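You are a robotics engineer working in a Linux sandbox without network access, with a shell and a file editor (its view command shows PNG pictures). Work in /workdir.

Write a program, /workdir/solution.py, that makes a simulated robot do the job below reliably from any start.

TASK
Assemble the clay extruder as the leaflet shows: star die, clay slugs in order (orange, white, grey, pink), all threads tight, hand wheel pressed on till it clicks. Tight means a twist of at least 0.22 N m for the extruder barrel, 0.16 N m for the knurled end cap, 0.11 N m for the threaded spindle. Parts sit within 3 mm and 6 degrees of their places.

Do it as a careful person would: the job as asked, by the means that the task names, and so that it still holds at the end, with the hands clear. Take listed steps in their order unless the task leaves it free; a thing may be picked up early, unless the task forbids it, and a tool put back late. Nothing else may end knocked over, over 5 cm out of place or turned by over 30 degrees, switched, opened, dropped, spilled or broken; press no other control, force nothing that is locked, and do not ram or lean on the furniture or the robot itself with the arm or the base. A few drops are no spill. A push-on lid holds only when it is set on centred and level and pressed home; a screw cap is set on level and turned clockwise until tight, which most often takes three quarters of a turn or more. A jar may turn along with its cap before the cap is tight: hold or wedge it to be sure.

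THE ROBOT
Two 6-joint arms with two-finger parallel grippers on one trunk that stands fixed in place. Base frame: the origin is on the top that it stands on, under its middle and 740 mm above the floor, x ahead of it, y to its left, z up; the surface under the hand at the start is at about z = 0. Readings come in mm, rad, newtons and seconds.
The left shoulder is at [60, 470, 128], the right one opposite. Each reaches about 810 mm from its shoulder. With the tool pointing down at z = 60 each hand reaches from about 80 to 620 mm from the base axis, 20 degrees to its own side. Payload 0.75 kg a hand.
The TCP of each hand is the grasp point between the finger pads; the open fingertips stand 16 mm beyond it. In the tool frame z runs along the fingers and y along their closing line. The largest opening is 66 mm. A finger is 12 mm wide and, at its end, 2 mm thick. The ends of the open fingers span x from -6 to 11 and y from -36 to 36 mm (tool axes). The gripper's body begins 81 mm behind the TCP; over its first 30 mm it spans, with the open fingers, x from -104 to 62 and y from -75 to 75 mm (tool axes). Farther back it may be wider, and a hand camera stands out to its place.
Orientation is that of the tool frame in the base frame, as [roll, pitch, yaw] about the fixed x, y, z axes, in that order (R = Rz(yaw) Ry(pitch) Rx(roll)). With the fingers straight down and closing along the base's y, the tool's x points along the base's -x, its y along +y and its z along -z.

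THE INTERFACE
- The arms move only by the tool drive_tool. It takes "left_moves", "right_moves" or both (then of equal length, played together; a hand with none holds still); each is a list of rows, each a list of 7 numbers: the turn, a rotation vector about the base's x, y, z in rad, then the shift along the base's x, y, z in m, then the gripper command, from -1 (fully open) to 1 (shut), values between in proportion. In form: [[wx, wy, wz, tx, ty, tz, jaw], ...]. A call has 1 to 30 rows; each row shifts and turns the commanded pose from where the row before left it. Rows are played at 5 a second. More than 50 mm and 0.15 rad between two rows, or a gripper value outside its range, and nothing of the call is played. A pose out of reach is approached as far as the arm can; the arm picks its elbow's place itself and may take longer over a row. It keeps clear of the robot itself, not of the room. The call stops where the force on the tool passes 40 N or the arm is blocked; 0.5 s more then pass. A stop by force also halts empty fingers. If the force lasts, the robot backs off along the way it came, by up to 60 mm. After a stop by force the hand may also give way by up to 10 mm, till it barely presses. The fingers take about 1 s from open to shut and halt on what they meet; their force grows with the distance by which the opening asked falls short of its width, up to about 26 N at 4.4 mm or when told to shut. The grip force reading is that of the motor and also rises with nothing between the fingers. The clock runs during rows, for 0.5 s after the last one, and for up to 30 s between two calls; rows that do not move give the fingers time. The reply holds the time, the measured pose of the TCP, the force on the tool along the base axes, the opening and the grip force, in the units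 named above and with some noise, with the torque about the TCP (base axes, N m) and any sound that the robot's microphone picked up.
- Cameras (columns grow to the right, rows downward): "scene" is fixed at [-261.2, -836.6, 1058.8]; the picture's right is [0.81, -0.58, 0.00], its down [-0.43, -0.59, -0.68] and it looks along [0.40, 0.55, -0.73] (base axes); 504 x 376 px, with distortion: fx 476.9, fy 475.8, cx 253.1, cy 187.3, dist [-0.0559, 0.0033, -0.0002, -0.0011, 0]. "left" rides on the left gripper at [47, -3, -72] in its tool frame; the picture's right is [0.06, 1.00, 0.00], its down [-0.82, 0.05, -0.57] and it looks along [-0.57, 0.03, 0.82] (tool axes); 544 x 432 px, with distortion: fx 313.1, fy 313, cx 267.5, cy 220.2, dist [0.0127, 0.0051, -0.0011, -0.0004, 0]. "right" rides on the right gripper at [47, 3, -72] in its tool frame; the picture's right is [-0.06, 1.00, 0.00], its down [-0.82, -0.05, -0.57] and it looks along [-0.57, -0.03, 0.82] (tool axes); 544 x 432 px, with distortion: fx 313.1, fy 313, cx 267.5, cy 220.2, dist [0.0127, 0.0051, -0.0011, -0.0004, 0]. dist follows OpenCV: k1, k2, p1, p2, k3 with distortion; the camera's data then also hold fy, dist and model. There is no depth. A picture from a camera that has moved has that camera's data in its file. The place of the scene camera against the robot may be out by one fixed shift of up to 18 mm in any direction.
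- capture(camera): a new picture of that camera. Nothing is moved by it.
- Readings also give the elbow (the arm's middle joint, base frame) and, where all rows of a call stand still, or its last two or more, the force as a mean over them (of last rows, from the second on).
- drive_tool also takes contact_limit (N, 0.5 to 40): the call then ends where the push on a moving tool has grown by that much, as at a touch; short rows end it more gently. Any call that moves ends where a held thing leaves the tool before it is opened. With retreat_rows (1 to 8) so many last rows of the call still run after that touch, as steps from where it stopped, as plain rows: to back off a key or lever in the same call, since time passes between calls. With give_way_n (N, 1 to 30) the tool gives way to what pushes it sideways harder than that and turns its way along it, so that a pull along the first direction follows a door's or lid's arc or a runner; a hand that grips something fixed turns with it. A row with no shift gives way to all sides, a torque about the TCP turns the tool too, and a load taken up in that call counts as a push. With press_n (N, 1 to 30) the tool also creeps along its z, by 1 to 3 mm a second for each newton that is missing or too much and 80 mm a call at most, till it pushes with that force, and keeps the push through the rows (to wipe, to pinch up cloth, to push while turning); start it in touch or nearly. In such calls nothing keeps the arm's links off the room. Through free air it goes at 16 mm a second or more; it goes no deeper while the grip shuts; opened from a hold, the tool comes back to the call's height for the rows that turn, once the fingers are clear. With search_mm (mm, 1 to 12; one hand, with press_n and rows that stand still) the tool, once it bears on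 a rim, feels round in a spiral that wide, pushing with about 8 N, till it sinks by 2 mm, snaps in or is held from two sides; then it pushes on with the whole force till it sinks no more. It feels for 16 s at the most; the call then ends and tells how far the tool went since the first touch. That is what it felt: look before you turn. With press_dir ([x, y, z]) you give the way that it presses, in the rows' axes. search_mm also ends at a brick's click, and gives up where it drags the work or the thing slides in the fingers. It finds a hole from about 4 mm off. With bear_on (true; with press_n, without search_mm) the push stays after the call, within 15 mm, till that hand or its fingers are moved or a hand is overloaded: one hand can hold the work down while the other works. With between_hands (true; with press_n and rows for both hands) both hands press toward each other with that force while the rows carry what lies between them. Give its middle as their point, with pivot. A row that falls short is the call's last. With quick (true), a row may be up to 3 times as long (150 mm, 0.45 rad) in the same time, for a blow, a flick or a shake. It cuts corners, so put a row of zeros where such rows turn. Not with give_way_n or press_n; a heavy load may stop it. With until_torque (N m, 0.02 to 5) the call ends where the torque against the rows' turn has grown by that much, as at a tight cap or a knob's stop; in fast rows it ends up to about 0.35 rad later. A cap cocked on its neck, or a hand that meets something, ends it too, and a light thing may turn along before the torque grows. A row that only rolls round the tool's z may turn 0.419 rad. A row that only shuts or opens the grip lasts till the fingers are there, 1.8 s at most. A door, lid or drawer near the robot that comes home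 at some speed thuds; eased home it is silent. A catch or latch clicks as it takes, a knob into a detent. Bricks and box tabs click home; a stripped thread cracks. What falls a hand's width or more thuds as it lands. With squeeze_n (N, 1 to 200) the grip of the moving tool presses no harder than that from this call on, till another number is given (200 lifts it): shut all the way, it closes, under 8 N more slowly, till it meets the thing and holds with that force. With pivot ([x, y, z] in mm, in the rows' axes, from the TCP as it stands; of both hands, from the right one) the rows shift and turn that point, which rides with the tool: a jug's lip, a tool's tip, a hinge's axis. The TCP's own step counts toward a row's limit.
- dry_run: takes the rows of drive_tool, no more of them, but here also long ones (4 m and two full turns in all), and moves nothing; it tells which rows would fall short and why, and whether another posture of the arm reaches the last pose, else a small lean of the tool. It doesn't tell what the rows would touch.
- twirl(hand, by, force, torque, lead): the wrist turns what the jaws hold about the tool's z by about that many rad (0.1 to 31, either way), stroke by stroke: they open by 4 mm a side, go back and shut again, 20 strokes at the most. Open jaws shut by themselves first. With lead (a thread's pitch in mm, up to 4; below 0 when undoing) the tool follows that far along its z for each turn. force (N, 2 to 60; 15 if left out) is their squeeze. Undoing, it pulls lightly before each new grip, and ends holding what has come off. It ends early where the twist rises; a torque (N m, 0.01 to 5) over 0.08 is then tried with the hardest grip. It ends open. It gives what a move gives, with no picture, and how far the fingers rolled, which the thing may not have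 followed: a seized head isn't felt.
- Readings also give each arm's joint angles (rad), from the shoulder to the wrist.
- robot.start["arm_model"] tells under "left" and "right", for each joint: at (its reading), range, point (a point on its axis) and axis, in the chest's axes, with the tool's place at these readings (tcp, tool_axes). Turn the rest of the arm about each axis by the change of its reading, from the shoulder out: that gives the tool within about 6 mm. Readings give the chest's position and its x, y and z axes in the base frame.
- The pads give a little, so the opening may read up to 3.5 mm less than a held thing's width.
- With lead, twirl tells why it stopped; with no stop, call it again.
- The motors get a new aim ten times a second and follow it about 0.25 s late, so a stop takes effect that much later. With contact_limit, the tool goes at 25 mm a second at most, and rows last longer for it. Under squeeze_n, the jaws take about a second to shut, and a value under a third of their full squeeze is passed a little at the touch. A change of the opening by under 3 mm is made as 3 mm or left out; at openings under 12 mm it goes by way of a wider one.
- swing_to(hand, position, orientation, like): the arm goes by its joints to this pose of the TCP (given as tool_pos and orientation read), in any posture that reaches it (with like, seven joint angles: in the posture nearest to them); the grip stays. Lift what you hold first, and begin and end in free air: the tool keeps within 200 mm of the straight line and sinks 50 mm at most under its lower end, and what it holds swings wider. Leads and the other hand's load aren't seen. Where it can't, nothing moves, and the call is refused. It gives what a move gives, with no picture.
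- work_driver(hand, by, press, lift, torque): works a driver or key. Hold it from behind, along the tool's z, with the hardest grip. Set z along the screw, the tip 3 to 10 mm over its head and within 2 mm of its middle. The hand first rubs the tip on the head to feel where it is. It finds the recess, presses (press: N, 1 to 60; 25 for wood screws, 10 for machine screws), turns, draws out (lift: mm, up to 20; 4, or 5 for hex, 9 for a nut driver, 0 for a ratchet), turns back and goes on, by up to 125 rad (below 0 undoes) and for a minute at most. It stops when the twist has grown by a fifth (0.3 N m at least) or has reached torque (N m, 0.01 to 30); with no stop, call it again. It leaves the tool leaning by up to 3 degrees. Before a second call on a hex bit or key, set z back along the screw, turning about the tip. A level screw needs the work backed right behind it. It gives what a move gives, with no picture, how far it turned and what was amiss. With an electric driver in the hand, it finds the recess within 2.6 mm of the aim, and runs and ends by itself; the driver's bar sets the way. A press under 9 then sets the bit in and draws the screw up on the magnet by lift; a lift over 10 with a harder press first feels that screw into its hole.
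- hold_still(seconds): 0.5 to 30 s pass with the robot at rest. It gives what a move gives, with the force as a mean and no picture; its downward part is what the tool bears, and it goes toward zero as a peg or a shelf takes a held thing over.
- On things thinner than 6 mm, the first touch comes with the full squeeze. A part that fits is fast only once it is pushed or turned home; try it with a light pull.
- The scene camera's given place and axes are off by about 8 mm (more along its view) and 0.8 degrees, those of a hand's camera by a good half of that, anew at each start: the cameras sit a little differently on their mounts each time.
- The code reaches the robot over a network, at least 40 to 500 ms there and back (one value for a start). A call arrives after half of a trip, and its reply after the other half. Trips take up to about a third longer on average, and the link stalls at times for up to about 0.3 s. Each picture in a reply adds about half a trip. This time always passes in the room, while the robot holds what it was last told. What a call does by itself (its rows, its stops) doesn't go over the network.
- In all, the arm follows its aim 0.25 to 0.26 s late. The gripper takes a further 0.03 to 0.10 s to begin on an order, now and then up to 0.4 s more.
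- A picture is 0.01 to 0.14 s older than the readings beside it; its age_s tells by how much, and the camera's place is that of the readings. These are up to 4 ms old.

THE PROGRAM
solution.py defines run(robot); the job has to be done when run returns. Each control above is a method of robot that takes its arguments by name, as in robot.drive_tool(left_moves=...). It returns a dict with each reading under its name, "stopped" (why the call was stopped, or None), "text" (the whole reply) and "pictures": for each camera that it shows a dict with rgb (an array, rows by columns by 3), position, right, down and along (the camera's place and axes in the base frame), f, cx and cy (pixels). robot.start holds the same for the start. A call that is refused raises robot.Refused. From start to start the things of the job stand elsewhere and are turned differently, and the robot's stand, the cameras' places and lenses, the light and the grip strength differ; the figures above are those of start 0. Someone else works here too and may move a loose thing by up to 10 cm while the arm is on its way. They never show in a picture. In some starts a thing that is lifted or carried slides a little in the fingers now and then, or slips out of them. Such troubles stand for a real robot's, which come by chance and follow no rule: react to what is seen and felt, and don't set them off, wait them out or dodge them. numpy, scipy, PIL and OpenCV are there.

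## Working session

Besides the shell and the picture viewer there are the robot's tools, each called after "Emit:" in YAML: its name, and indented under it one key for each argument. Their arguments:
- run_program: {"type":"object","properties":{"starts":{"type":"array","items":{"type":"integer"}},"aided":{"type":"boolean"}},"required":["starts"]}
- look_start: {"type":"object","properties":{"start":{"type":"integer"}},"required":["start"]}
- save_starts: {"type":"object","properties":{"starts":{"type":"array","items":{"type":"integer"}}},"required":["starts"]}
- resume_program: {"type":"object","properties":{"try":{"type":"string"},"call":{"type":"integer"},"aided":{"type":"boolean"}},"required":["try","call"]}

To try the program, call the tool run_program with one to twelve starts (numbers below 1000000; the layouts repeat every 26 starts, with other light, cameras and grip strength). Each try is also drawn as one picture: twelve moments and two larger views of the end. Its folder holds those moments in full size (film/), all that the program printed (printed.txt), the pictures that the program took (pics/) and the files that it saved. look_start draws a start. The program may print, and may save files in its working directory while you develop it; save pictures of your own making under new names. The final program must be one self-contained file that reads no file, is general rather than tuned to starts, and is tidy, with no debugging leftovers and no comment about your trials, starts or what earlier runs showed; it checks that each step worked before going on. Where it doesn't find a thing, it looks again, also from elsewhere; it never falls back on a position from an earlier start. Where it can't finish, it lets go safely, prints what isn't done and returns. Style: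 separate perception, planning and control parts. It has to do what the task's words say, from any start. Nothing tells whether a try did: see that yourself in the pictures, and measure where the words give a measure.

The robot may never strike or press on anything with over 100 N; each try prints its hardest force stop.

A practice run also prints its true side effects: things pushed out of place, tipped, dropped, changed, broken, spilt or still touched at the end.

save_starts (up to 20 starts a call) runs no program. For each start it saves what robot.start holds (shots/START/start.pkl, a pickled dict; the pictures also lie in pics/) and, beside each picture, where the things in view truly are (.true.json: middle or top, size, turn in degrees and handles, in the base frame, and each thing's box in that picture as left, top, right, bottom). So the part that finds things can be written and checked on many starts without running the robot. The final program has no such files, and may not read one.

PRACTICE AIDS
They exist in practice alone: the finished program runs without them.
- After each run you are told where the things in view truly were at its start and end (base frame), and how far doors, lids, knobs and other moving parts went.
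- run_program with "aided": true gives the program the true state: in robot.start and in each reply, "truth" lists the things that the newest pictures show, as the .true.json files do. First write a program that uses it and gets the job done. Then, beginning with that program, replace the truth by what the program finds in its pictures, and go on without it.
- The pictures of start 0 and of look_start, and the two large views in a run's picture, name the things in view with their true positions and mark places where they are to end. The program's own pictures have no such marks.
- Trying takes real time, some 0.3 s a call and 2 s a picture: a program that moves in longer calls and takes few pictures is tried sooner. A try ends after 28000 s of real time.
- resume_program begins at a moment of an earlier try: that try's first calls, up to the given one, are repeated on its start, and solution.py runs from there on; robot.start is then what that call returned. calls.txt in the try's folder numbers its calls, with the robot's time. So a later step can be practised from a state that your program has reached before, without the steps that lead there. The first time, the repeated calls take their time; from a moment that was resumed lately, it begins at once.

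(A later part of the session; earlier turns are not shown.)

View /workdir/out/a.png

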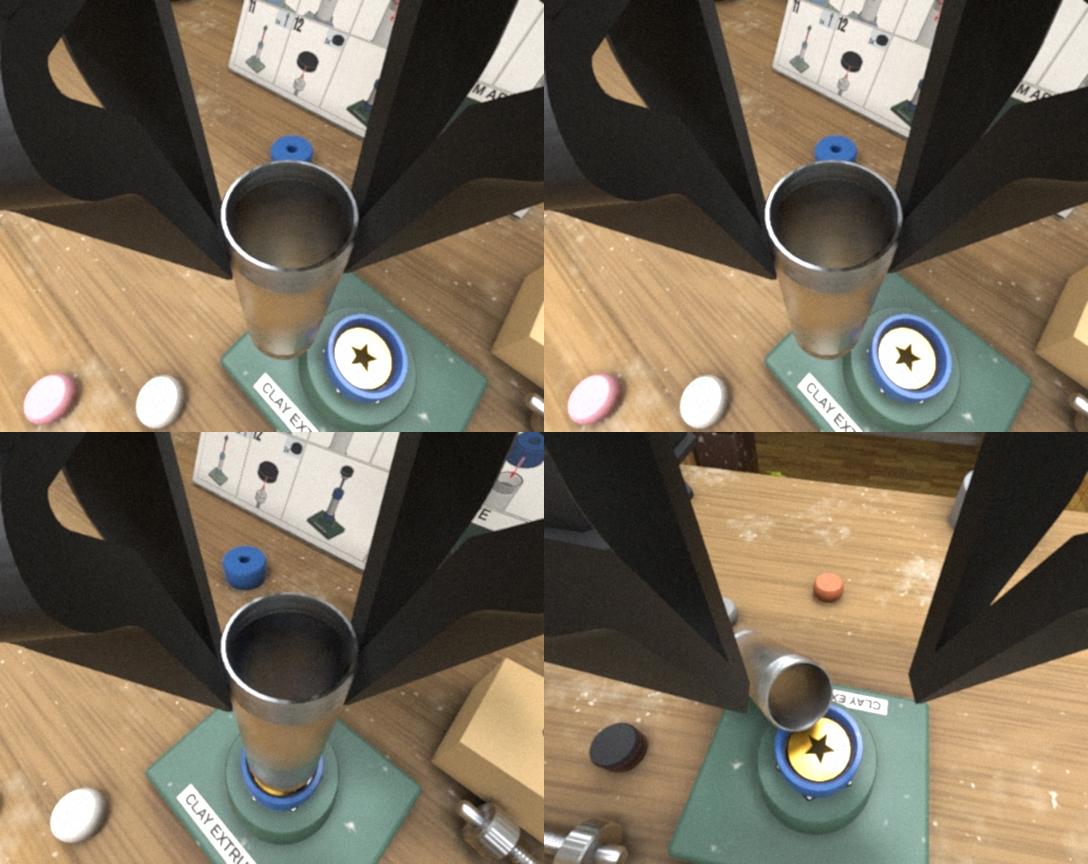

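```bash
cd /workdir/runs/049_start41; awk '/DONE put the piston in/{f=1} f' log.txt | grep -v "settle\|fits" | cut -c1-230 | head -60
```

```text
DONE put the piston in
hover cap right [ 408.2 -168.9   89.1] tilt 0.2 yaw -131.9 seen [ 405.2 -172.     7.9] tilt 0.0 yaw 47.3 moved [-0.41 -1.1  -0.51] q 0.76 T[409, -172, 21] y-39 t0 [9, 32]
  gripped 44.5 19.1 held [ 1.6 -0.6 22.4] tilt 0.0 yaw -179.9 T[410, -173, 21] y-39 t0 [9, 32]
  in hand [ 0.8 -0.1 22.4] tilt 0.6 yaw 179.8 [-0.01 -0.   -1.  ] 0.59 opening 44.5 at [ 404.1 -176.8   44.9] tilt 2.3 yaw 47.9 T[408, -175, 60] y-39 t1 [48, 72]
  #396 drive_tool {} STOPPED stopped in row 5 (right hand): the held thing left the tool; the commanded pose is now the measured one
TROUBLE screw the cap tight the cap slipped out of the right hand 
FOUND shift [-4.8   0.94  0.  ] stand q0.90 ; block q0.97 ; cap q0.79 ; wheel q1.23 ; square die q0.97 ; spindle q0.49 
hover cap right [ 449.6 -198.3   82.6] tilt 0.8 yaw -96.3 seen [ 452.7 -197.5    9.1] tilt 0.0 yaw 83.5 moved [ 0.14 -0.27 -0.35] q 0.68 T[456, -197, 21] y-156 t180 [9, 32]
  gripped 44.5 18.3 held [ 2.3  0.2 21.9] tilt 0.1 yaw -180.0 T[456, -197, 21] y-156 t180 [9, 32]
  in hand [ 1.4 -0.  21.3] tilt 1.8 yaw -179.8 [ 0.03  0.   -1.  ] 0.47 opening 44.5 at [ 450.9 -199.5   45.8] tilt 1.2 yaw 84.0 T[454, -199, 58] y-156 t179 [46, 70]
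  in hand [ 1.  -0.1 21.4] tilt 2.3 yaw 179.8 [ 0.04 -0.01 -1.  ] 0.51 opening 44.5 at [ 251.3 -108.2  190.8] tilt 1.1 yaw 60.4 T[253, -107, 202] y-180 t179 [190, 214]
  aim barrel [ 289.1 -138.8   62.8] tilt 0.0 yaw 10.1 moved [ 2.86 -1.71 -0.24] 0.75 T[291, -138, 110] y2 t0 [63, 158]
  in hand [ 1.  -0.1 21.4] tilt 2.3 yaw 179.6 [ 0.04 -0.01 -1.  ] 0.47 opening 44.5 at [ 290.3 -138.2  167.5] tilt 0.2 yaw 59.9 T[292, -137, 179] y180 t178 [166, 191]
  lowered tool [ 289.3 -136.7  180.5] tilt 2.3 yaw -120.5 F [0.1, 0.4, 0.9] M [0.04, 0.02, 0.03] op 44.5
  rests 10.335115947402585 tool [ 289.2 -137.   179.7] tilt 2.3 yaw -120.6 F [-0.24, 0.12, 4.9] M [0.06, -0.02, 0.06] op 44.5
TROUBLE screw the cap tight the cap does not reach its thread 
  in hand [ 0.8 -0.  21.1] tilt 4.0 yaw 179.6 [ 0.07 -0.01 -1.  ] 0.54 opening 44.5 at [ 287.7 -140.7  207.2] tilt 0.9 yaw 59.7 T[289, -140, 218] y180 t179 [206, 230]
set down cap standing [ 290. -280.    9.] tilt 0.0 yaw 45.4 [ 291.4 -278.3   30. ] tilt 4.0 yaw -135.0
  in hand [ 1.   0.1 22.2] tilt 3.8 yaw 179.7 [ 0.07 -0.01 -1.  ] 0.51 opening 44.5 at [ 290.9 -278.1   45.9] tilt 1.1 yaw 45.4 T[294, -278, 57] y170 t179 [45, 69]
FOUND shift [-2.09  1.62  0.  ] stand q0.90 ; block q1.11 ; cap q0.65 ; wheel q1.21 ; square die q0.99 ; spindle q0.53 
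hover cap right [ 294.1 -278.9   87.7] tilt 0.3 yaw -144.1 seen [ 291.4 -280.7    9.6] tilt 0.0 yaw 36.6 moved [-0.17 -0.   -0.21] q 0.69 T[295, -281, 21] y170 t180 [9, 32]
  gripped 43.2 18.3 held [ 1.   0.6 22.4] tilt 0.1 yaw -179.9 T[295, -281, 21] y170 t180 [9, 32]
  in hand [ 1.4 -0.1 22.6] tilt 1.8 yaw -179.9 [ 0.03  0.   -1.  ] 0.51 opening 43.2 at [ 289.1 -284.1   51.6] tilt 1.1 yaw 36.1 T[292, -284, 63] y170 t179 [51, 75]
  in hand [ 2.6 -0.2 26.5] tilt 9.7 yaw 180.0 [-0.17  0.01 -0.99] 0.47 opening 43.2 at [ 254.2 -110.3  180.2] tilt 11.2 yaw 60.1 T[256, -109, 191] y-166 t174 [176, 206]
  aim barrel [ 289.3 -138.7   62.6] tilt 0.0 yaw 10.0 moved [ 0.39 -2.33 -0.43] 0.73 T[291, -138, 110] y2 t0 [63, 158]
SLID cap
set down cap standing [ 290. -300.    9.] tilt 0.0 yaw 30.0 [ 288.3 -300.9   35.6] tilt 9.7 yaw -150.0
  in hand [ 4.9 -0.1 28. ] tilt 8.0 yaw 179.9 [-0.14  0.   -0.99] 0.46 opening 42.9 at [ 287.4 -298.    39.8] tilt 2.4 yaw 30.5 T[292, -297, 50] y165 t177 [37, 63]
hover cap right [ 290.7 -298.5   87.8] tilt 0.1 yaw -138.2 seen [ 290.8 -298.1    9.3] tilt 0.0 yaw 42.0 moved [1.37 0.99 0.26] q 0.68 T[294, -298, 21] y165 t180 [9, 32]
  gripped 44.5 19.6 held [ 1.1  0.4 22.8] tilt 0.0 yaw -179.8 T[295, -299, 21] y165 t180 [9, 32]
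  in hand [-0.3 -0.  21.9] tilt 2.1 yaw -179.7 [ 0.04  0.   -1.  ] 0.48 opening 44.5 at [ 290.3 -300.8   52.1] tilt 1.1 yaw 41.5 T[293, -300, 64] y164 t179 [52, 75]
  in hand [ 0.  -0.1 21.7] tilt 1.6 yaw -179.7 [ 0.03  0.   -1.  ] 0.47 opening 44.5 at [ 252.7 -112.3  181.9] tilt 0.6 yaw 60.0 T[255, -111, 192] y-177 t178 [180, 205]
  aim barrel [ 289.2 -138.7   62.7] tilt 0.0 yaw 10.0 moved [-0.06 -0.04 -0.35] 0.73 T[291, -138, 110] y2 t0 [63, 158]
  in hand [ 0.2 -0.  21.5] tilt 1.2 yaw -179.7 [ 0.02 -0.   -1.  ] 0.50 opening 44.5 at [ 287.9 -136.9  168.8] tilt 0.4 yaw 60.2 T[290, -136, 179] y-177 t179 [167, 192]
  lowered tool [ 289.1 -137.8  181.1] tilt 1.5 yaw -119.6 F [-0.4, 0.1, 0.0] M [0.0, 0.01, 0.07] op 44.5
  rests 10.20754267490554 tool [ 289.8 -137.7  179.7] tilt 1.3 yaw -119.8 F [-0.59, 0.25, 5.11] M [0.08, -0.06, 0.01] op 44.5
TROUBLE screw the cap tight the cap does not reach its thread 
  in hand [-0.4  0.1 21.6] tilt 3.3 yaw -179.6 [ 0.06 -0.01 -1.  ] 0.52 opening 44.5 at [ 289.4 -139.9  208. ] tilt 1.3 yaw 59.8 T[291, -139, 219] y-177 t179 [207, 231]
set down cap standing [ 290. -300.    9.] tilt 0.0 yaw 29.7 [ 290.6 -299.4   30.6] tilt 3.3 yaw -150.0
  in hand [-0.5  0.  21.6] tilt 3.5 yaw -179.9 [ 0.06 -0.01 -1.  ] 0.50 opening 44.5 at [ 292.2 -297.2   45.3] tilt 1.5 yaw 30.2 T[295, -297, 56] y153 t180 [45, 68]
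FOUND shift [-5.78  1.32  0.  ] stand q0.90 ; block q0.91 ; cap q0.62 ; wheel q1.25 ; square die q0.97 ; spindle q0.41 !![ 4. -1. -0.] at [ 377. -319.   20.]
hover cap right [ 291.7 -298.6   85.8] tilt 0.2 yaw -144.1 seen [ 290.2 -299.6    9.3] tilt 0.0 yaw 35.9 moved [ 0.04 -0.56  0.27] q 0.67 T[293, -300, 21] y153 t180 [9, 32]
  gripped 44.5 19.0 held [ 1.7  0.3 21.9] tilt 0.3 yaw 179.8 T[294, -300, 21] y153 t180 [9, 32]
  in hand [ 0.  -0.  20.7] tilt 2.3 yaw -179.9 [ 0.04 -0.   -1.  ] 0.49 opening 44.5 at [ 289.2 -302.1   53.5] tilt 1.7 yaw 35.8 T[292, -302, 65] y153 t180 [54, 77]
  in hand [ 0.1 -0.1 20.8] tilt 2.2 yaw -180.0 [ 0.04 -0.   -1.  ] 0.52 opening 44.2 at [ 250.5 -110.3  180.7] tilt 0.3 yaw 59.7 T[253, -109, 192] y174 t178 [179, 204]
  aim barrel [ 289.1 -138.6   62.5] tilt 0.0 yaw 10.2 moved [ 3.91 -1.92 -0.54] 0.73 T[291, -138, 110] y2 t0 [63, 158]
  in hand [ 0.1 -0.1 20.8] tilt 2.1 yaw 179.9 [ 0.04 -0.01 -1.  ] 0.48 opening 44.2 at [ 288.7 -137.1  168.3] tilt 0.4 yaw 60.1 T[291, -136, 179] y175 t178 [167, 192]
  lowered tool [ 289.3 -137.5  181. ] tilt 2.0 yaw -120.1 F [-0.3, -0.2, 0.4] M [0.0, 0.1, 0.02] op 44.2
  rests 10.314493856714193 tool [ 289.6 -137.4  179.1] tilt 2.0 yaw -120.2 F [-0.23, 0.58, 5.37] M [0.1, -0.01, 0.03] op 44.2
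TROUBLE screw the cap tight the cap does not reach its thread 
  in hand [-0.2 -0.  20.5] tilt 3.8 yaw 179.7 [ 0.07 -0.01 -1.  ] 0.51 opening 44.2 at [ 289.  -139.5  211.7] tilt 1.1 yaw 60.1 T[291, -139, 223] y174 t179 [211, 235]
set down cap standing [ 290. -280.    9.] tilt 0.0 yaw 45.3 [ 290.7 -279.1   29.5] tilt 3.8 yaw -135.0
  in hand [-0.2  0.1 20.5] tilt 3.8 yaw 179.5 [ 0.07 -0.01 -1.  ] 0.51 opening 44.2 at [ 291.1 -278.2   42.5] tilt 1.0 yaw 45.2 T[294, -278, 54] y159 t179 [42, 66]
FOUND shift [-4.5  -0.99  0.  ] stand q0.90 ; block q1.02 ; cap q0.70 ; wheel q1.27 ; square die q0.96 ; spindle q0.50 
hover cap right [ 294.3 -282.1   88.7] tilt 0.1 yaw -144.2 seen [ 290.2 -279.4    9.6] tilt 0.0 yaw 36.0 moved [-0.24 -0.04  0.13] q 0.68 T[293, -280, 21] y160 t180 [9, 32]
  gripped 44.5 18.8 held [ 1.8  0.4 23.5] tilt 0.3 yaw -179.7 T[294, -280, 21] y160 t180 [9, 32]
  in hand [ 0.7 -0.  22.7] tilt 2.2 yaw -179.6 [ 0.04  0.   -1.  ] 0.53 opening 44.5 at [ 289.7 -282.1   51.8] tilt 1.2 yaw 35.6 T[293, -282, 63] y160 t180 [52, 75]
  in hand [ 0.8 -0.1 22.7] tilt 2.1 yaw -179.6 [ 0.04 -0.   -1.  ] 0.50 opening 44.5 at [ 249.6 -112.8  182.9] tilt 0.5 yaw 59.9 T[252, -112, 194] y-176 t178 [181, 206]
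  aim barrel [ 289.2 -138.7   62.8] tilt 0.0 yaw 10.2 moved [ 2.67  0.94 -0.25] 0.73 T[291, -138, 110] y2 t0 [63, 158]
  in hand [ 0.8 -0.1 22.7] tilt 2.1 yaw -179.7 [ 0.04 -0.   -1.  ] 0.51 opening 44.5 at [ 289.5 -136.7  171.9] tilt 0.2 yaw 60.3 T[292, -136, 183] y-176 t178 [171, 195]
```

```bash
cd /workdir/dev; cat src/45_fit.py; for r in 04[3-9]; do true; done; cd ../runs; for d in 04[3-9]_*; do grep -h -A3 "  rests" $d/log.txt | grep "rests\|gauge" | awk -v d=$d '/rests/{r=$2} /gauge/{ if (r!="") {printf "%s %.1f ", d, r; print substr($0,1,110); r=""}}'; done | grep barrel | head -70
```

```text
# ======================================================================================
# Perception: fitting a shape to edges
# ======================================================================================


def visible_outline(shape, T, view, others=()):
    """Pieces of a shape's edges that a view shows: places, pixels, normals, weights and which are on the border.

    others are (shape, pose) pairs that may stand in the way. On the border the normals point outwards.
    """
    eye, pieces = apply(inverse(T), view.eye), []
    for solid in shape:
        own = solid.outline(eye)
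        for other in shape:
            if other is not solid:
                own = own[~other.hides(own[:, :3], eye)]
        pieces.append(own)
    points, extents, outwards = (vectors @ T[:3, :3].T for vectors in np.split(np.vstack(pieces), 3, axis=1))
    points = points + T[:3, 3]
    uv = view.project(points)
    clear = view.shows(uv) & ((points - view.eye) @ view.camera[:3, 2] > 20)
    for other, place in others:
        back = inverse(place)
        for solid in other:
            clear[clear] = ~solid.hides(apply(back, points[clear]), apply(back, view.eye))
    points, uv, extents, outwards = points[clear], uv[clear], extents[clear], outwards[clear]
    along = view.project(points + extents / 2) - view.project(points - extents / 2)
    normals = unit(along[:, ::-1] * [1, -1])
    normals[((view.project(points + outwards) - uv) * normals).sum(1) < 0] *= -1
    return points, uv, normals, np.minimum(np.linalg.norm(along, axis=1) / 3, 1.5), outwards.any(1)


def edges_across(view, uv, normal, reach, tint, border):
    """The four clearest edges on each line through a pixel: their offsets and strengths (0 to about 1).

    On the border of a thing of some tint, those count most that have the tint on their inner side.
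    """
    steps = np.arange(-int(reach) - 1, int(reach) + 2.0)
    pixels = uv[:, None] + steps[:, None] * normal[:, None]
    du, dv = (sample(slope, pixels) for slope in view.slopes)
    nu, nv = normal.T[:, :, None, None]
    across, along = np.linalg.norm(du * nu + dv * nv, axis=-1), np.linalg.norm(dv * nu - du * nv, axis=-1)
    power = np.maximum(across ** 2 - 3 * along ** 2, 0)
    strength = power / (power + (0.035 * (sample(view.smooth, pixels).mean(-1) + 30)) ** 2) * view.shows(pixels)
    if tint:
        shares = share_of(tint, sample(against_wood(view), pixels))
        falls = cv2.filter2D(shares, -1, np.array([[1, 1, 1, 0, -1, -1, -1]]) / 3, borderType=cv2.BORDER_REPLICATE)
        strength *= 1 + np.clip(3 * falls, -0.9, 0.5) * border[:, None]
    before, at, after = across[:, :-2], across[:, 1:-1], across[:, 2:]
    strength = strength[:, 1:-1] * (at > before) * (at >= after) * (0.5 + 0.5 * at / (at.max(1, keepdims=True) + 1e-6))
    best = np.argsort(-strength, axis=1)[:, :4]
    return [np.take_along_axis(a, best, 1) for a in (steps[1:-1] + peak_offset(before, at, after), strength)]


def edge_evidence(shape, T, views, others, reach, pivot, tint):
    """For each visible piece of edge: pixels moved per change of pose, nearby edges and a weight."""
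    found = []
    for view in views:
        points, uv, normal, weight, border = visible_outline(shape, T, view, others)
        if len(points) > 5:
            slopes = np.stack([((view.project(points + 0.1 * axis) - uv) * normal).sum(1) * 10 for axis in np.eye(3)], 1)
            pixels = min(4 + reach * np.linalg.norm(slopes, axis=1).max(), 40)
            edges = edges_across(view, uv, normal, pixels, tint, border)
            found.append((np.c_[slopes, np.cross(points - pivot, slopes)], *edges, weight))
    return [np.concatenate(column) for column in zip(*found)]


def fit_shape(shape, T, views, spread, others=(), about=None, tint=None):
    """Moves a shape from a guessed pose onto the edges in some views.

    spread tells how far off the guess may be: three shifts (mm) and three turns (degrees),
    along the axes of the pose about. Returns the pose and the share of its outline that lies on edges.
    """
    about = pose(T[:3, 3]) if about is None else about
    scale = np.kron(np.eye(2), about[:3, :3]) * (np.array(spread, float) * [1, 1, 1, DEG, DEG, DEG])
    guess, x = T, np.zeros(6)
    for reach, widths in ((1.5 * max(spread[:3]), (2.0, 1.4)), (0.5, (1.4, 1.0, 0.8)), (0.0, (0.8, 0.7, 0.7))):
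        evidence = edge_evidence(shape, T, views, others, reach, about[:3, 3] + scale[:3] @ x, tint)
        if not evidence:
            return T, 0.0
        J, offsets, strengths, weights = evidence
        J, step = J @ scale, np.zeros(6)

        def support(moves, width):
            misses = offsets - moves[..., None]
            return misses, strengths * np.exp(-0.5 * (misses / width) ** 2)

        if reach > 0.5:
            pixels = np.sqrt(weights @ J ** 2 / weights.sum())
            counts = np.minimum(np.ceil(1.5 * pixels / 1.8) * (pixels > 1), 12)
            while np.prod(2 * counts + 1) > 3000:
                counts[counts.argmax()] -= 1
            grid = np.array(list(itertools.product(*(np.linspace(-1.5, 1.5, 2 * int(n) + 1) * (n > 0) for n in counts))))
            some = slice(None, None, len(J) // 250 + 1)
            near = strengths[some] * np.exp(-0.125 * (offsets[some] - (grid @ J[some].T)[..., None]) ** 2)
            step = grid[(near.max(-1) @ weights[some] * np.exp(-0.02 * (grid ** 2).sum(1))).argmax()]
        for width in widths * 2:
            misses, votes = support(J @ step, width)
            rows, best = np.arange(len(J)), votes.argmax(1)
            trust = 0.3 * weights * votes[rows, best]
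            step = step + np.linalg.solve(J.T @ (trust[:, None] * J) + np.eye(6), J.T @ (trust * misses[rows, best]) - x - step)
        x = x + step
        change = scale @ x
        T = pose(about[:3, 3] + change[:3], rot_vec(change[3:])) @ shifted(guess, -about[:3, 3])
    return T, float(support(J @ step, 1.0)[1].max(1) @ weights / (weights.sum() + 5))
045_start26 5.7   gauge barrel [ 0.13 -0.06  5.62] was 6.5 0.65 T[300, -147, 116] y-19 t0 [69, 164]
045_start27 0.8   gauge barrel [ 0.5  -0.28  0.98] was 2.3 0.66 T[284, -103, 111] y-6 t180 [63, 158]
045_start27 6.8   gauge barrel [ 0.6  -0.2   6.96] was 6.5 0.64 T[283, -103, 116] y173 t0 [69, 164]
045_start28 5.5   gauge barrel [-0.25 -0.06  5.58] was 6.5 0.70 T[274, -99, 116] y-75 t0 [69, 164]
045_start30 -0.2   gauge barrel [ 0.69 -0.15 -0.25] was 1.3 0.69 T[272, -115, 111] y77 t180 [63, 158]
045_start30 5.7   gauge barrel [0.42 0.37 6.  ] was 6.5 0.68 T[271, -115, 116] y-115 t0 [69, 164]
045_start31 -0.1   gauge barrel [-0.11  1.23  0.15] was 1.4 0.66 T[333, -145, 111] y-30 t180 [63, 158]
045_start31 5.8   gauge barrel [0.01 0.58 6.08] was 6.5 0.65 T[332, -146, 116] y-95 t0 [69, 164]
045_start32 5.5   gauge barrel [ 0.74 -0.4   5.47] was 6.5 0.64 T[281, -112, 116] y-153 t0 [69, 164]
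045_start33 -0.5   gauge barrel [ 0.23 -0.22 -0.25] was 1.0 0.63 T[299, -156, 111] y-107 t180 [63, 158]
045_start33 -0.6   gauge barrel [ 1.98  0.58 -0.61] was 0.9 0.65 T[300, -155, 111] y177 t180 [63, 158]
045_start33 5.3   gauge barrel [1.43 0.6  5.48] was 6.5 0.67 T[299, -155, 116] y-149 t0 [69, 164]
045_start34 -0.0   gauge barrel [0.8  0.8  0.08] was 1.5 0.69 T[225, -93, 111] y45 t180 [63, 158]
045_start34 -0.2   gauge barrel [ 0.82  0.72 -0.31] was 1.3 0.71 T[225, -93, 111] y43 t180 [63, 158]
045_start34 -0.1   gauge barrel [ 1.33  1.23 -0.02] was 1.4 0.69 T[225, -92, 111] y44 t180 [63, 158]
045_start34 0.2   gauge barrel [ 2.12  0.35 -1.68] was 1.7 0.71 T[226, -93, 111] y45 t180 [63, 158]
045_start34 -1.4   gauge barrel [ 0.61 -0.32 -1.72] was 0.1 0.71 T[225, -94, 111] y45 t180 [63, 158]
045_start34 -1.9   gauge barrel [ 0.89 -0.42 -1.69] was 0.0 0.72 T[224, -94, 111] y58 t180 [63, 158]
045_start34 -1.9   gauge barrel [ 0.86  0.81 -1.76] was 0.0 0.70 T[224, -93, 111] y67 t180 [63, 158]
045_start34 -1.8   gauge barrel [ 1.13 -0.11 -1.94] was 0.0 0.74 T[225, -93, 111] y73 t180 [63, 158]
045_start34 1.6   gauge barrel [ 1.53  0.01 -1.7 ] was 3.1 0.72 T[225, -94, 111] y74 t180 [63, 158]
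045_start34 -2.0   gauge barrel [ 1.73  1.25 -1.73] was 0.0 0.70 T[225, -92, 111] y73 t180 [63, 158]
045_start34 -2.1   gauge barrel [ 1.78 -0.06 -1.87] was 0.0 0.68 T[226, -94, 111] y-62 t180 [63, 158]
045_start34 -2.0   gauge barrel [ 1.23 -0.13 -1.82] was 0.0 0.70 T[225, -94, 111] y-46 t180 [63, 158]
045_start34 -1.5   gauge barrel [ 1.07  0.8  -1.62] was 0.0 0.72 T[225, -93, 111] y-31 t180 [63, 158]
045_start34 -1.9   gauge barrel [ 1.32  0.63 -1.71] was 0.0 0.71 T[225, -93, 111] y-13 t180 [63, 158]
045_start34 -1.5   gauge barrel [ 2.06  0.27 -1.77] was 0.0 0.71 T[225, -93, 111] y-16 t180 [63, 158]
045_start34 -1.6   gauge barrel [ 1.52 -0.25 -1.74] was 0.0 0.72 T[225, -94, 111] y-15 t180 [63, 158]
045_start34 -2.0   gauge barrel [ 1.3   0.21 -1.8 ] was 0.0 0.70 T[225, -94, 111] y-17 t180 [63, 158]
045_start34 -1.8   gauge barrel [ 0.83  0.37 -1.75] was 0.0 0.71 T[225, -94, 111] y-1 t180 [63, 158]
045_start34 -1.8   gauge barrel [ 0.94 -0.33 -1.75] was 0.0 0.72 T[224, -94, 111] y-8 t180 [63, 158]
045_start34 -1.8   gauge barrel [ 0.91 -0.31 -1.83] was 0.0 0.72 T[225, -94, 111] y-15 t180 [63, 158]
045_start34 -1.6   gauge barrel [ 0.63  0.47 -1.89] was 0.0 0.71 T[224, -94, 111] y-16 t180 [63, 158]
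045_start34 -1.7   gauge barrel [ 0.7   0.1  -1.76] was 0.0 0.74 T[225, -94, 111] y-17 t180 [63, 158]
045_start35 5.7   gauge barrel [-0.22  0.24  5.78] was 6.5 0.68 T[319, -136, 116] y-105 t0 [69, 164]
045_start36 6.2   gauge barrel [0.54 0.02 6.24] was 6.5 0.63 T[280, -133, 116] y75 t0 [69, 164]
045_start37 0.2   gauge barrel [ 1.5  -0.29  0.2 ] was 1.7 0.60 T[301, -156, 111] y-105 t180 [63, 158]
045_start37 4.6   gauge barrel [1.16 0.42 6.03] was 6.1 0.62 T[300, -156, 116] y164 t0 [69, 164]
045_start38 4.4   gauge barrel [ 0.6  -1.16  6.32] was 5.9 0.59 T[315, -122, 116] y-14 t0 [69, 164]
049_start29 7.7   gauge barrel [ 1.91 -0.74  5.83] was 6.5 0.16 T[281, -197, 68] y20 t50 [21, 114]
049_start39 6.2   gauge barrel [ 0.38 -0.07  5.83] was 6.5 0.62 T[275, -130, 116] y162 t0 [69, 164]
049_start40 0.3   gauge barrel [ 0.45 -0.64  0.16] was 1.8 0.66 T[281, -138, 111] y94 t180 [63, 158]
049_start40 6.2   gauge barrel [ 0.57 -0.16  6.24] was 6.5 0.65 T[281, -138, 116] y143 t0 [69, 164]
049_start41 6.9   gauge barrel [ 1.04 -0.25  5.71] was 6.5 0.63 T[291, -139, 116] y14 t0 [69, 164]
049_start42 5.6   gauge barrel [0.79 0.32 5.51] was 6.5 0.63 T[299, -152, 116] y176 t0 [69, 164]
049_start43 -0.2   gauge barrel [0.45 0.47 0.15] was 1.3 0.67 T[309, -157, 111] y32 t180 [63, 158]
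049_start43 5.8   gauge barrel [-0.2   0.52  6.01] was 6.5 0.64 T[307, -157, 116] y-143 t0 [69, 164]
049_start45 0.3   gauge barrel [-0.11  0.33  0.15] was 1.8 0.68 T[268, -94, 111] y65 t180 [63, 158]
049_start45 6.3   gauge barrel [-0.28  0.13  5.98] was 6.5 0.68 T[268, -94, 116] y167 t0 [69, 164]
049_start48 0.0   gauge barrel [-0.06  0.69  0.24] was 1.5 0.66 T[287, -155, 111] y65 t180 [63, 158]
049_start48 5.9   gauge barrel [-0.64  1.16  6.17] was 6.5 0.64 T[286, -155, 116] y-39 t0 [69, 164]
049_start49 0.2   gauge barrel [ 0.23 -0.11  0.59] was 1.7 0.68 T[357, -152, 111] y32 t180 [63, 158]
049_start49 6.6   gauge barrel [-0.1   0.64  6.34] was 6.5 0.69 T[357, -151, 116] y91 t0 [69, 164]
049_start50 -0.4   gauge barrel [ 1.    0.12 -0.24] was 1.1 0.66 T[358, -157, 111] y34 t180 [63, 158]
049_start50 5.6   gauge barrel [ 0.53 -0.33  5.69] was 6.5 0.64 T[357, -157, 116] y108 t0 [69, 164]
049_start51 6.2   gauge barrel [0.17 0.48 5.99] was 6.5 0.65 T[276, -106, 116] y-116 t0 [69, 164]
049_start60 -0.4   gauge barrel [ 0.54  0.12 -0.37] was 1.1 0.64 T[226, -98, 111] y46 t180 [63, 158]
049_start60 5.5   gauge barrel [ 1.27 -0.06  5.8 ] was 6.5 0.61 T[227, -99, 116] y-135 t0 [69, 164]
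```

```bash
cd /workdir/runs/049_start40; awk '/DONE seat the die holder/{f=1} /DONE put the star die in/{f=0} f' log.txt | grep -v "settle\|fits\|FOUND" | cut -c1-200 | grep "hover\|gripped\|in hand\|die in\|TROUBLE\|SLID\|aim" | sed 's/at \[.*T\[/T[/' | head -60
```

```text
hover star die left [181.3 267.5  78.6] tilt 16.6 yaw 180.0 seen [200.2 266.3   5.4] tilt 17.4 yaw -0.7 moved [-0.95 -0.96  0.03] q 0.74 T[195, 268, 10] y-62 t21 [-2, 22]
  gripped 33.4 12.3 held [ 2.2 -0.6 19.3] tilt 0.2 yaw -179.8 T[194, 271, 10] y-62 t20 [-2, 22]
  in hand [ 1.9  0.  17.5] tilt 2.2 yaw -179.9 [ 0.04 -0.   -1.  ] 0.73 opening 33.4 T[194, 272, 55] y-62 t21 [43, 67]
  in hand [ 2.  -0.  17.2] tilt 3.0 yaw -179.9 [ 0.05  0.   -1.  ] 0.70 opening 33.4 T[168, 2, 32] y-136 t1 [27, 36]
hover star die right [169.6   0.4  71.7] tilt 1.1 yaw -99.2 seen [169.6   0.3   0.1] tilt 0.0 yaw 80.9 moved [-0.21 -0.38 -0.15] q 0.83 T[168, 2, 5] y-135 t0 [0, 9]
  gripped 33.6 12.5 held [ 1.4 -0.2 20.3] tilt 0.5 yaw -179.8 T[168, 2, 5] y-135 t0 [0, 9]
  in hand [-0.5 -0.  16.9] tilt 0.9 yaw -179.9 [ 0.02 -0.01 -1.  ] 0.69 opening 33.6 T[168, 0, 44] y-136 t1 [39, 48]
  in hand [-0.3  0.1 16.5] tilt 0.6 yaw -180.0 [ 0.01 -0.01 -1.  ] 0.68 opening 33.6 T[168, -35, 40] y-141 t0 [35, 45]
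hover star die right [169.4 -38.   76.2] tilt 0.2 yaw -104.7 seen [169.5 -40.6   0.6] tilt 0.0 yaw 74.8 moved [ 0.03 -0.27 -0.21] q 0.79 T[168, -39, 5] y-141 t0 [0, 9]
  gripped 33.4 16.0 held [ 1.8  0.2 20. ] tilt 0.2 yaw 180.0 T[168, -39, 5] y-141 t0 [0, 9]
  in hand [ 0.7  0.  18.1] tilt 1.0 yaw -180.0 [ 0.02  0.   -1.  ] 0.64 opening 33.4 T[167, -42, 44] y-141 t1 [39, 49]
  in hand [ 0.9  0.1 17.8] tilt 0.8 yaw -179.9 [ 0.01 -0.01 -1.  ] 0.74 opening 33.4 T[245, -108, 106] y-156 t0 [101, 110]
  aim holder [ 283.2 -139.7   37. ] tilt 0.0 yaw 89.6 moved [0.74 0.03 0.02] 0.71 T[281, -138, 55] y-151 t0 [37, 72]
  in hand [ 1.1  0.1 17.8] tilt 0.8 yaw -179.9 [ 0.   -0.01 -1.  ] 0.75 opening 33.4 T[281, -137, 88] y-156 t1 [83, 93]
  die in by 1.119182115844282 tool [ 283.8 -138.9   88.6] tilt 1.0 yaw -120.2 F [0.37, 0.99, 2.54] M [0.0, 0.08, 0.02] op 33.4
TROUBLE put the star die in the star die does not go into the holder 
  in hand [ 1.1  0.1 17.6] tilt 0.9 yaw -179.9 [-0.   -0.02 -1.  ] 0.75 opening 33.4 T[281, -139, 127] y-156 t1 [122, 132]
  in hand [ 1.   0.1 17.6] tilt 0.6 yaw -179.9 [ 0.   -0.01 -1.  ] 0.71 opening 33.4 T[167, -38, 36] y-141 t1 [31, 41]
hover star die right [171.6 -40.   71.3] tilt 0.8 yaw -107.7 seen [169.8 -39.1  -0.4] tilt 0.0 yaw 72.1 moved [ 0.2   0.4  -0.11] q 0.84 T[168, -38, 5] y-141 t0 [0, 9]
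  gripped 33.4 16.2 held [ 2.   0.7 20.4] tilt 0.2 yaw -179.8 T[168, -39, 5] y-141 t0 [0, 9]
  in hand [ 1.3  0.1 18. ] tilt 1.4 yaw -179.6 [ 0.02  0.   -1.  ] 0.62 opening 33.4 T[168, -41, 43] y-141 t1 [38, 48]
  in hand [ 1.6  0.1 17.4] tilt 0.8 yaw -179.6 [ 0.01 -0.01 -1.  ] 0.74 opening 33.4 T[244, -108, 107] y-153 t0 [102, 112]
  aim holder [ 283.  -139.8   36.8] tilt 0.0 yaw 90.2 moved [ 1.14 -0.36 -0.17] 0.70 T[281, -138, 55] y-150 t0 [37, 72]
SLID star die
  in hand [ 1.7  0.1 17.3] tilt 0.8 yaw -179.6 [ 0.   -0.01 -1.  ] 0.68 opening 33.4 T[166, -39, 34] y-139 t1 [29, 39]
hover star die right [170.4 -37.6  76.8] tilt 0.1 yaw -105.1 seen [170.1 -39.2   0.3] tilt 0.0 yaw 74.6 moved [ 0.41  0.07 -0.16] q 0.84 T[168, -38, 5] y-139 t0 [0, 9]
  gripped 33.6 13.1 held [ 1.6 -0.7 20.4] tilt 0.3 yaw -180.0 T[168, -38, 5] y-139 t0 [0, 9]
  in hand [ 0.5 -0.  18.1] tilt 1.4 yaw 179.8 [ 0.02 -0.01 -1.  ] 0.64 opening 33.6 T[167, -40, 44] y-139 t1 [39, 49]
  in hand [ 0.8  0.1 17.6] tilt 1.3 yaw 179.8 [ 0.01 -0.02 -1.  ] 0.73 opening 33.6 T[245, -107, 106] y-153 t1 [102, 111]
  aim holder [ 283.  -139.8   36.7] tilt 0.0 yaw 90.2 moved [ 0.06  0.01 -0.29] 0.71 T[281, -138, 55] y-150 t0 [37, 72]
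  in hand [ 0.9  0.2 17.5] tilt 1.1 yaw 179.8 [ 0.   -0.02 -1.  ] 0.78 opening 33.6 T[281, -138, 89] y-154 t1 [84, 94]
  die in by 0.7477624010651738 tool [ 283.6 -138.6   88.7] tilt 0.9 yaw -120.0 F [-0.33, 0.53, 2.61] M [0.05, 0.03, -0.01] op 33.6
TROUBLE put the star die in the star die does not go into the holder 
  in hand [ 1.   0.1 17.4] tilt 1.0 yaw 179.8 [ 0.   -0.02 -1.  ] 0.75 opening 33.6 T[281, -139, 127] y-153 t1 [122, 132]
  in hand [ 0.9  0.1 17.4] tilt 0.7 yaw 179.8 [ 0.01 -0.01 -1.  ] 0.71 opening 33.6 T[167, -38, 36] y-138 t1 [31, 41]
hover star die right [168.  -41.7  71.5] tilt 0.8 yaw -107.8 seen [168.9 -40.1  -0.3] tilt 0.0 yaw 72.0 moved [ 0.43 -0.37 -0.07] q 0.83 T[167, -38, 5] y-138 t0 [0, 9]
  gripped 33.4 16.0 held [ 2.   0.5 20.1] tilt 0.4 yaw -179.9 T[168, -39, 5] y-138 t0 [0, 9]
  in hand [ 0.9  0.1 18. ] tilt 0.8 yaw -179.8 [ 0.01 -0.   -1.  ] 0.65 opening 33.4 T[167, -42, 44] y-138 t1 [39, 49]
  in hand [ 1.2  0.2 17.6] tilt 1.2 yaw -179.8 [ 0.   -0.02 -1.  ] 0.75 opening 33.4 T[245, -105, 105] y-150 t0 [100, 109]
  aim holder [ 283.3 -139.7   36.8] tilt 0.0 yaw 88.7 moved [-0.33 -2.09 -0.15] 0.71 T[281, -138, 55] y-150 t0 [37, 72]
  in hand [ 1.3  0.2 17.6] tilt 1.4 yaw -179.8 [-0.   -0.02 -1.  ] 0.77 opening 33.4 T[282, -138, 90] y-150 t1 [85, 95]
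  die in by 0.9935838574912452 tool [ 283.6 -138.8   88.6] tilt 1.2 yaw -119.8 F [0.13, 1.42, 2.25] M [0.02, 0.1, 0.03] op 33.4
TROUBLE put the star die in the star die does not go into the holder 
  in hand [ 1.3  0.2 17.4] tilt 1.5 yaw -179.7 [-0.   -0.03 -1.  ] 0.76 opening 33.4 T[281, -140, 127] y-150 t1 [122, 132]
  in hand [ 1.3  0.1 17.4] tilt 1.0 yaw -179.8 [-0.   -0.02 -1.  ] 0.66 opening 33.4 T[169, -17, 37] y-135 t2 [31, 42]
hover star die right [170.4 -19.2  71.7] tilt 0.6 yaw -107.8 seen [169.6 -19.3  -0.3] tilt 0.0 yaw 72.0 moved [ 0.18  0.32 -0.02] q 0.86 T[167, -18, 5] y-135 t0 [0, 9]
  gripped 33.3 15.9 held [ 0.7  0.1 20.4] tilt 0.3 yaw -180.0 T[168, -18, 5] y-134 t0 [0, 9]
  in hand [-1.2  0.1 18.1] tilt 1.3 yaw -179.9 [ 0.02 -0.01 -1.  ] 0.65 opening 33.3 T[167, -20, 42] y-135 t1 [38, 47]
  in hand [-0.8  0.1 17.5] tilt 1.2 yaw -179.8 [ 0.01 -0.02 -1.  ] 0.74 opening 33.3 T[244, -107, 107] y-145 t0 [102, 111]
  aim holder [ 283.1 -139.8   37. ] tilt 0.0 yaw 85.7 moved [0.45 0.23 0.02] 0.70 T[281, -138, 55] y-149 t0 [37, 72]
  in hand [-0.7  0.1 17.4] tilt 1.1 yaw -179.8 [ 0.   -0.02 -1.  ] 0.78 opening 33.3 T[281, -138, 90] y-146 t1 [85, 95]
  die in by 0.8587303263459205 tool [ 282.4 -140.    88.6] tilt 1.2 yaw -120.3 F [0.52, 1.31, 2.26] M [0.02, 0.1, 0.01] op 33.3
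TROUBLE put the star die in the star die does not go into the holder 
  in hand [-0.7  0.1 17.4] tilt 1.1 yaw -179.8 [ 0.   -0.02 -1.  ] 0.77 opening 33.3 T[280, -140, 127] y-147 t1 [122, 132]
  in hand [-0.7  0.1 17.3] tilt 1.1 yaw -179.9 [ 0.   -0.02 -1.  ] 0.71 opening 33.3 T[167, -18, 36] y-131 t1 [31, 41]
hover star die right [171.4 -20.2  70.5] tilt 1.0 yaw -108.0 seen [170.4 -19.4  -0.1] tilt 0.0 yaw 72.0 moved [ 0.21 -0.17 -0.09] q 0.85 T[168, -18, 5] y-131 t0 [0, 9]
  gripped 33.1 15.8 held [ 1.4  0.7 20.6] tilt 0.1 yaw -179.9 T[169, -18, 5] y-130 t0 [0, 9]
  in hand [-0.9  0.1 17.4] tilt 1.7 yaw -179.6 [ 0.03  0.   -1.  ] 0.62 opening 33.1 T[169, -19, 44] y-130 t1 [39, 49]
  in hand [-0.5  0.  16.7] tilt 1.1 yaw -179.6 [ 0.02 -0.   -1.  ] 0.65 opening 33.1 T[167, -35, 38] y-128 t1 [33, 42]
hover star die right [169.9 -36.8  76.8] tilt 0.2 yaw -105.1 seen [169.7 -39.5   0.1] tilt 0.0 yaw 74.6 moved [-0.1   0.07 -0.15] q 0.82 T[168, -38, 5] y-127 t0 [0, 9]
```

```bash
cd /workdir/runs; grep -B12 -A2 "TROUBLE.*holds the right hand" 049_start43/log.txt | cut -c1-220; echo; grep -B6 -A14 "TROUBLE.*no free way" 049_start42/log.txt | grep -v settle | cut -c1-220; for d in 049_*; do echo -n "$d "; grep "^END" $d/log.txt | python3 -c "
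import sys,ast
s=sys.stdin.read()[4:]
try:
  d=ast.literal_eval(s[:s.index('}')+1]); print({k[:4]:(int(v[0][2]),v[1]) for k,v in d.items() if k not in ('stand','block','square die')})
except Exception as e: print(e,s[:100])"; done
```

```text
  gripped 43.4 18.2 held [ 6.   0.1 21.6] tilt 11.7 yaw 179.7 T[462, -26, 21] y-144 t0 [9, 32]
    fits 0.67 0.67 [ 7.  -0.2 21.8] tilt 12.4 yaw -179.9
  in hand [ 7.  -0.2 21.8] tilt 12.4 yaw -180.0 [-0.21  0.01 -0.98] 0.67 opening 43.4 at [458.8 -26.7  44.2] tilt 1.6 yaw 48.0 T[461, -28, 57] y-144 t1 [45, 69]
set down cap standing [ 330. -320.    9.] tilt 0.0 yaw 30.0 [ 331.8 -318.9   31.8] tilt 12.4 yaw -150.0
  #457 drive_tool {} STOPPED stopped in row 5 (right hand): the held thing left the tool; the commanded pose is now the measured one
TROUBLE screw the cap tight the cap slipped out of the right hand 
FOUND shift [-1.09  3.23  0.  ] stand q0.84 ; block q1.12 !![-2. -3. -0.] at [ 438. -270.   32.]; cap q0.99 ; wheel q1.10 !![ 1. -5. -0.] at [484. 222.  19.]; square die q0.95 !![ 1. -4. -0.] at [290. 323.  14.]; spindle
hover cap right [435.  -30.4  81. ] tilt 0.8 yaw -132.0 seen [432.4 -30.2   8.4] tilt 0.0 yaw 47.2 moved [-0.05  0.93 -0.51] q 0.77 T[434, -32, 21] y-148 t0 [9, 32]
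    settle right 0 [ 0.65 -0.07 -6.39] [-0.1   1.53 -1.73  0.12  1.11  0.16] [-1  1  1  1 -1  1]
    settle right 1 [1.18 1.04 2.63] [ 0.06 -0.41  0.29 -0.23 -0.57 -0.01] [-1  1  1  1 -1  1]
    settle right 2 [-0.06  0.3   4.34] [-0.01 -0.08 -0.68  0.09  0.75  0.04] [-1  1  1  1 -1  1]
    settle right 3 [-0.45 -1.18 -4.66] [-0.04  0.12  0.66 -0.02 -0.44  0.04] [-1  1  1  1 -1  1]
TROUBLE screw the cap tight something holds the right hand 5 mm off its place 
FOUND shift [-4.42  2.66  0.  ] stand q0.84 ; block q0.96 ; cap q0.91 ; wheel q1.08 !![ 5. -4. -0.] at [484. 223.  19.]; square die q0.88 !![ 5. -4.  0.] at [290. 323.  14.]; spindle q0.55 !![ 2. -4.  0.] at [ 434. -375.
hover cap right [429.6 -34.7  80.3] tilt 0.8 yaw -131.9 seen [432.3 -30.4   8.3] tilt 0.0 yaw 48.4 moved [ 0.    0.65 -0.59] q 0.74 T[434, -32, 21] y-148 t0 [9, 32]

    fits 0.60 0.64 [53.3  0.1 37.5] tilt 55.2 yaw 179.6
  in hand [52.4  0.1 36.5] tilt 56.0 yaw -179.5 [-0.83  0.   -0.56] 0.60 opening 32.8 at [437.3  96.5  64. ] tilt 89.1 yaw -141.5 T[461, 144, 63] y158 t90 [41, 85]
set down barrel standing [250.   0.   9.] tilt 0.0 yaw 29.9 [249.3  -0.8  72.9] tilt 56.0 yaw -150.2
    fits 0.68 0.67 [52.5  0.1 36.5] tilt 55.8 yaw -179.3
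  in hand [52.5  0.1 36.5] tilt 55.9 yaw -179.2 [-0.83  0.   -0.56] 0.68 opening 32.8 at [250.2  -3.5  47.5] tilt 0.8 yaw 28.3 T[258, 0, 96] y-173 t0 [48, 144]
TROUBLE screw the barrel tight no free way was found for the hand 
FOUND shift [-6.64 -1.17 -0.  ] stand q0.83 ; block q0.99 ; cap q0.90 ; orange slug q0.81 ; pink slug q0.81 ; wheel q1.23 ; square die q0.89 ; piston q1.01 ; white slug q0.85 ; grey slug q0.76 ; barrel q0.66 ; spindle q0
hover barrel right [251.3   0.6 144. ] tilt 0.8 yaw -107.8 seen [250.4  -0.1   8.5] tilt 0.0 yaw 72.0 moved [ 0.33  0.25 -0.12] q 0.72 T[256, 1, 57] y-171 t0 [9, 104]
  gripped 33.6 26.3 held [ 1.6 -0.1 86.1] tilt 0.1 yaw 179.9 T[256, 1, 57] y-171 t0 [9, 104]
    fits 0.50 0.51 [ 0.5 -0.4 83.6] tilt 0.5 yaw 179.7
  in hand [ 0.4 -0.5 83.7] tilt 0.6 yaw 179.8 [ 0.01  0.01 -1.  ] 0.50 opening 33.6 at [251.1  -2.6  45.2] tilt 1.0 yaw 72.3 T[256, 0, 94] y-171 t1 [46, 142]
    fits 0.64 0.64 [ 0.9 -0.3 83.6] tilt 0.3 yaw 179.8
  in hand [ 0.9 -0.3 83.6] tilt 0.3 yaw 179.8 [ 0.    0.01 -1.  ] 0.64 opening 33.6 at [ 255.4 -121.6  106.5] tilt 1.0 yaw 59.7 T[262, -121, 155] y177 t1 [107, 202]
  aim holder [ 292.2 -153.6   36.4] tilt 0.0 yaw 1.4 moved [ 0.96 -1.02 -0.59] 0.75 T[299, -152, 55] y-118 t0 [37, 72]
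    fits 0.58 0.58 [ 0.8 -0.3 83.5] tilt 0.4 yaw 179.9
  in hand [ 0.8 -0.3 83.5] tilt 0.4 yaw 179.9 [ 0.  0. -1.] 0.58 opening 33.6 at [ 292.8 -155.    83.9] tilt 0.2 yaw 60.1 T[299, -153, 132] y177 t0 [84, 179]
049_start29 {'hold': (55, 0), 'star': (59, 0), 'oran': (8, 0), 'whit': (17, 0), 'grey': (17, 0), 'pink': (8, 0), 'pist': (18, 0), 'barr': (68, 50), 'cap': (21, 0), 'spin': (20, 84), 'whee': (19, 0)}
049_start39 {'hold': (55, 0), 'star': (58, 0), 'oran': (71, 0), 'whit': (87, 0), 'grey': (103, 0), 'pink': (119, 0), 'pist': (136, 0), 'barr': (110, 0), 'cap': (159, 0), 'spin': (200, 0), 'whee': (252, 0)}
049_start40 {'hold': (55, 0), 'star': (58, 0), 'oran': (71, 0), 'whit': (87, 0), 'grey': (103, 0), 'pink': (119, 0), 'pist': (136, 0), 'barr': (110, 0), 'cap': (159, 0), 'spin': (200, 0), 'whee': (252, 0)}
049_start41 {'hold': (55, 0), 'star': (58, 0), 'oran': (71, 0), 'whit': (87, 0), 'grey': (103, 0), 'pink': (119, 0), 'pist': (136, 0), 'barr': (110, 0), 'cap': (21, 180), 'spin': (20, 84), 'whee': (19, 0)}
049_start42 {'hold': (55, 0), 'star': (58, 0), 'whit': (87, 0), 'grey': (103, 0), 'pink': (119, 0), 'pist': (136, 0), 'barr': (110, 0), 'cap': (159, 0), 'spin': (200, 0), 'whee': (252, 0), 'oran': (71, 0)}
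049_start43 {'hold': (55, 0), 'star': (58, 0), 'oran': (71, 0), 'whit': (87, 0), 'grey': (103, 0), 'pink': (119, 0), 'pist': (136, 0), 'barr': (110, 0), 'cap': (159, 0), 'spin': (200, 0), 'whee': (252, 0)}
049_start45 {'hold': (55, 0), 'star': (58, 0), 'oran': (71, 0), 'whit': (87, 0), 'grey': (103, 0), 'pink': (119, 0), 'pist': (136, 0), 'barr': (110, 0), 'cap': (159, 0), 'spin': (200, 0), 'whee': (252, 0)}
049_start48 {'hold': (55, 0), 'star': (58, 0), 'oran': (71, 0), 'whit': (87, 0), 'grey': (103, 0), 'pink': (119, 0), 'pist': (136, 0), 'barr': (110, 0), 'cap': (159, 0), 'spin': (200, 0), 'whee': (252, 0)}
049_start49 {'hold': (55, 0), 'star': (58, 0), 'oran': (71, 0), 'whit': (87, 0), 'grey': (103, 0), 'pink': (119, 0), 'pist': (136, 0), 'barr': (110, 0), 'cap': (159, 0), 'spin': (200, 0), 'whee': (252, 0)}
049_start50 {'hold': (55, 0), 'star': (58, 0), 'oran': (71, 0), 'whit': (87, 0), 'grey': (103, 0), 'pink': (119, 0), 'pist': (136, 0), 'barr': (110, 0), 'cap': (159, 0), 'spin': (200, 0), 'whee': (252, 0)}
049_start51 {'hold': (55, 0), 'star': (58, 0), 'oran': (71, 0), 'whit': (87, 0), 'grey': (103, 0), 'pink': (119, 0), 'pist': (136, 0), 'barr': (110, 0), 'cap': (159, 0), 'spin': (200, 0), 'whee': (252, 0)}
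049_start60 {'hold': (55, 0), 'star': (58, 0), 'oran': (71, 0), 'whit': (87, 0), 'grey': (103, 0), 'pink': (119, 0), 'pist': (136, 0), 'barr': (110, 0), 'cap': (159, 0), 'spin': (200, 0), 'whee': (252, 0)}
```

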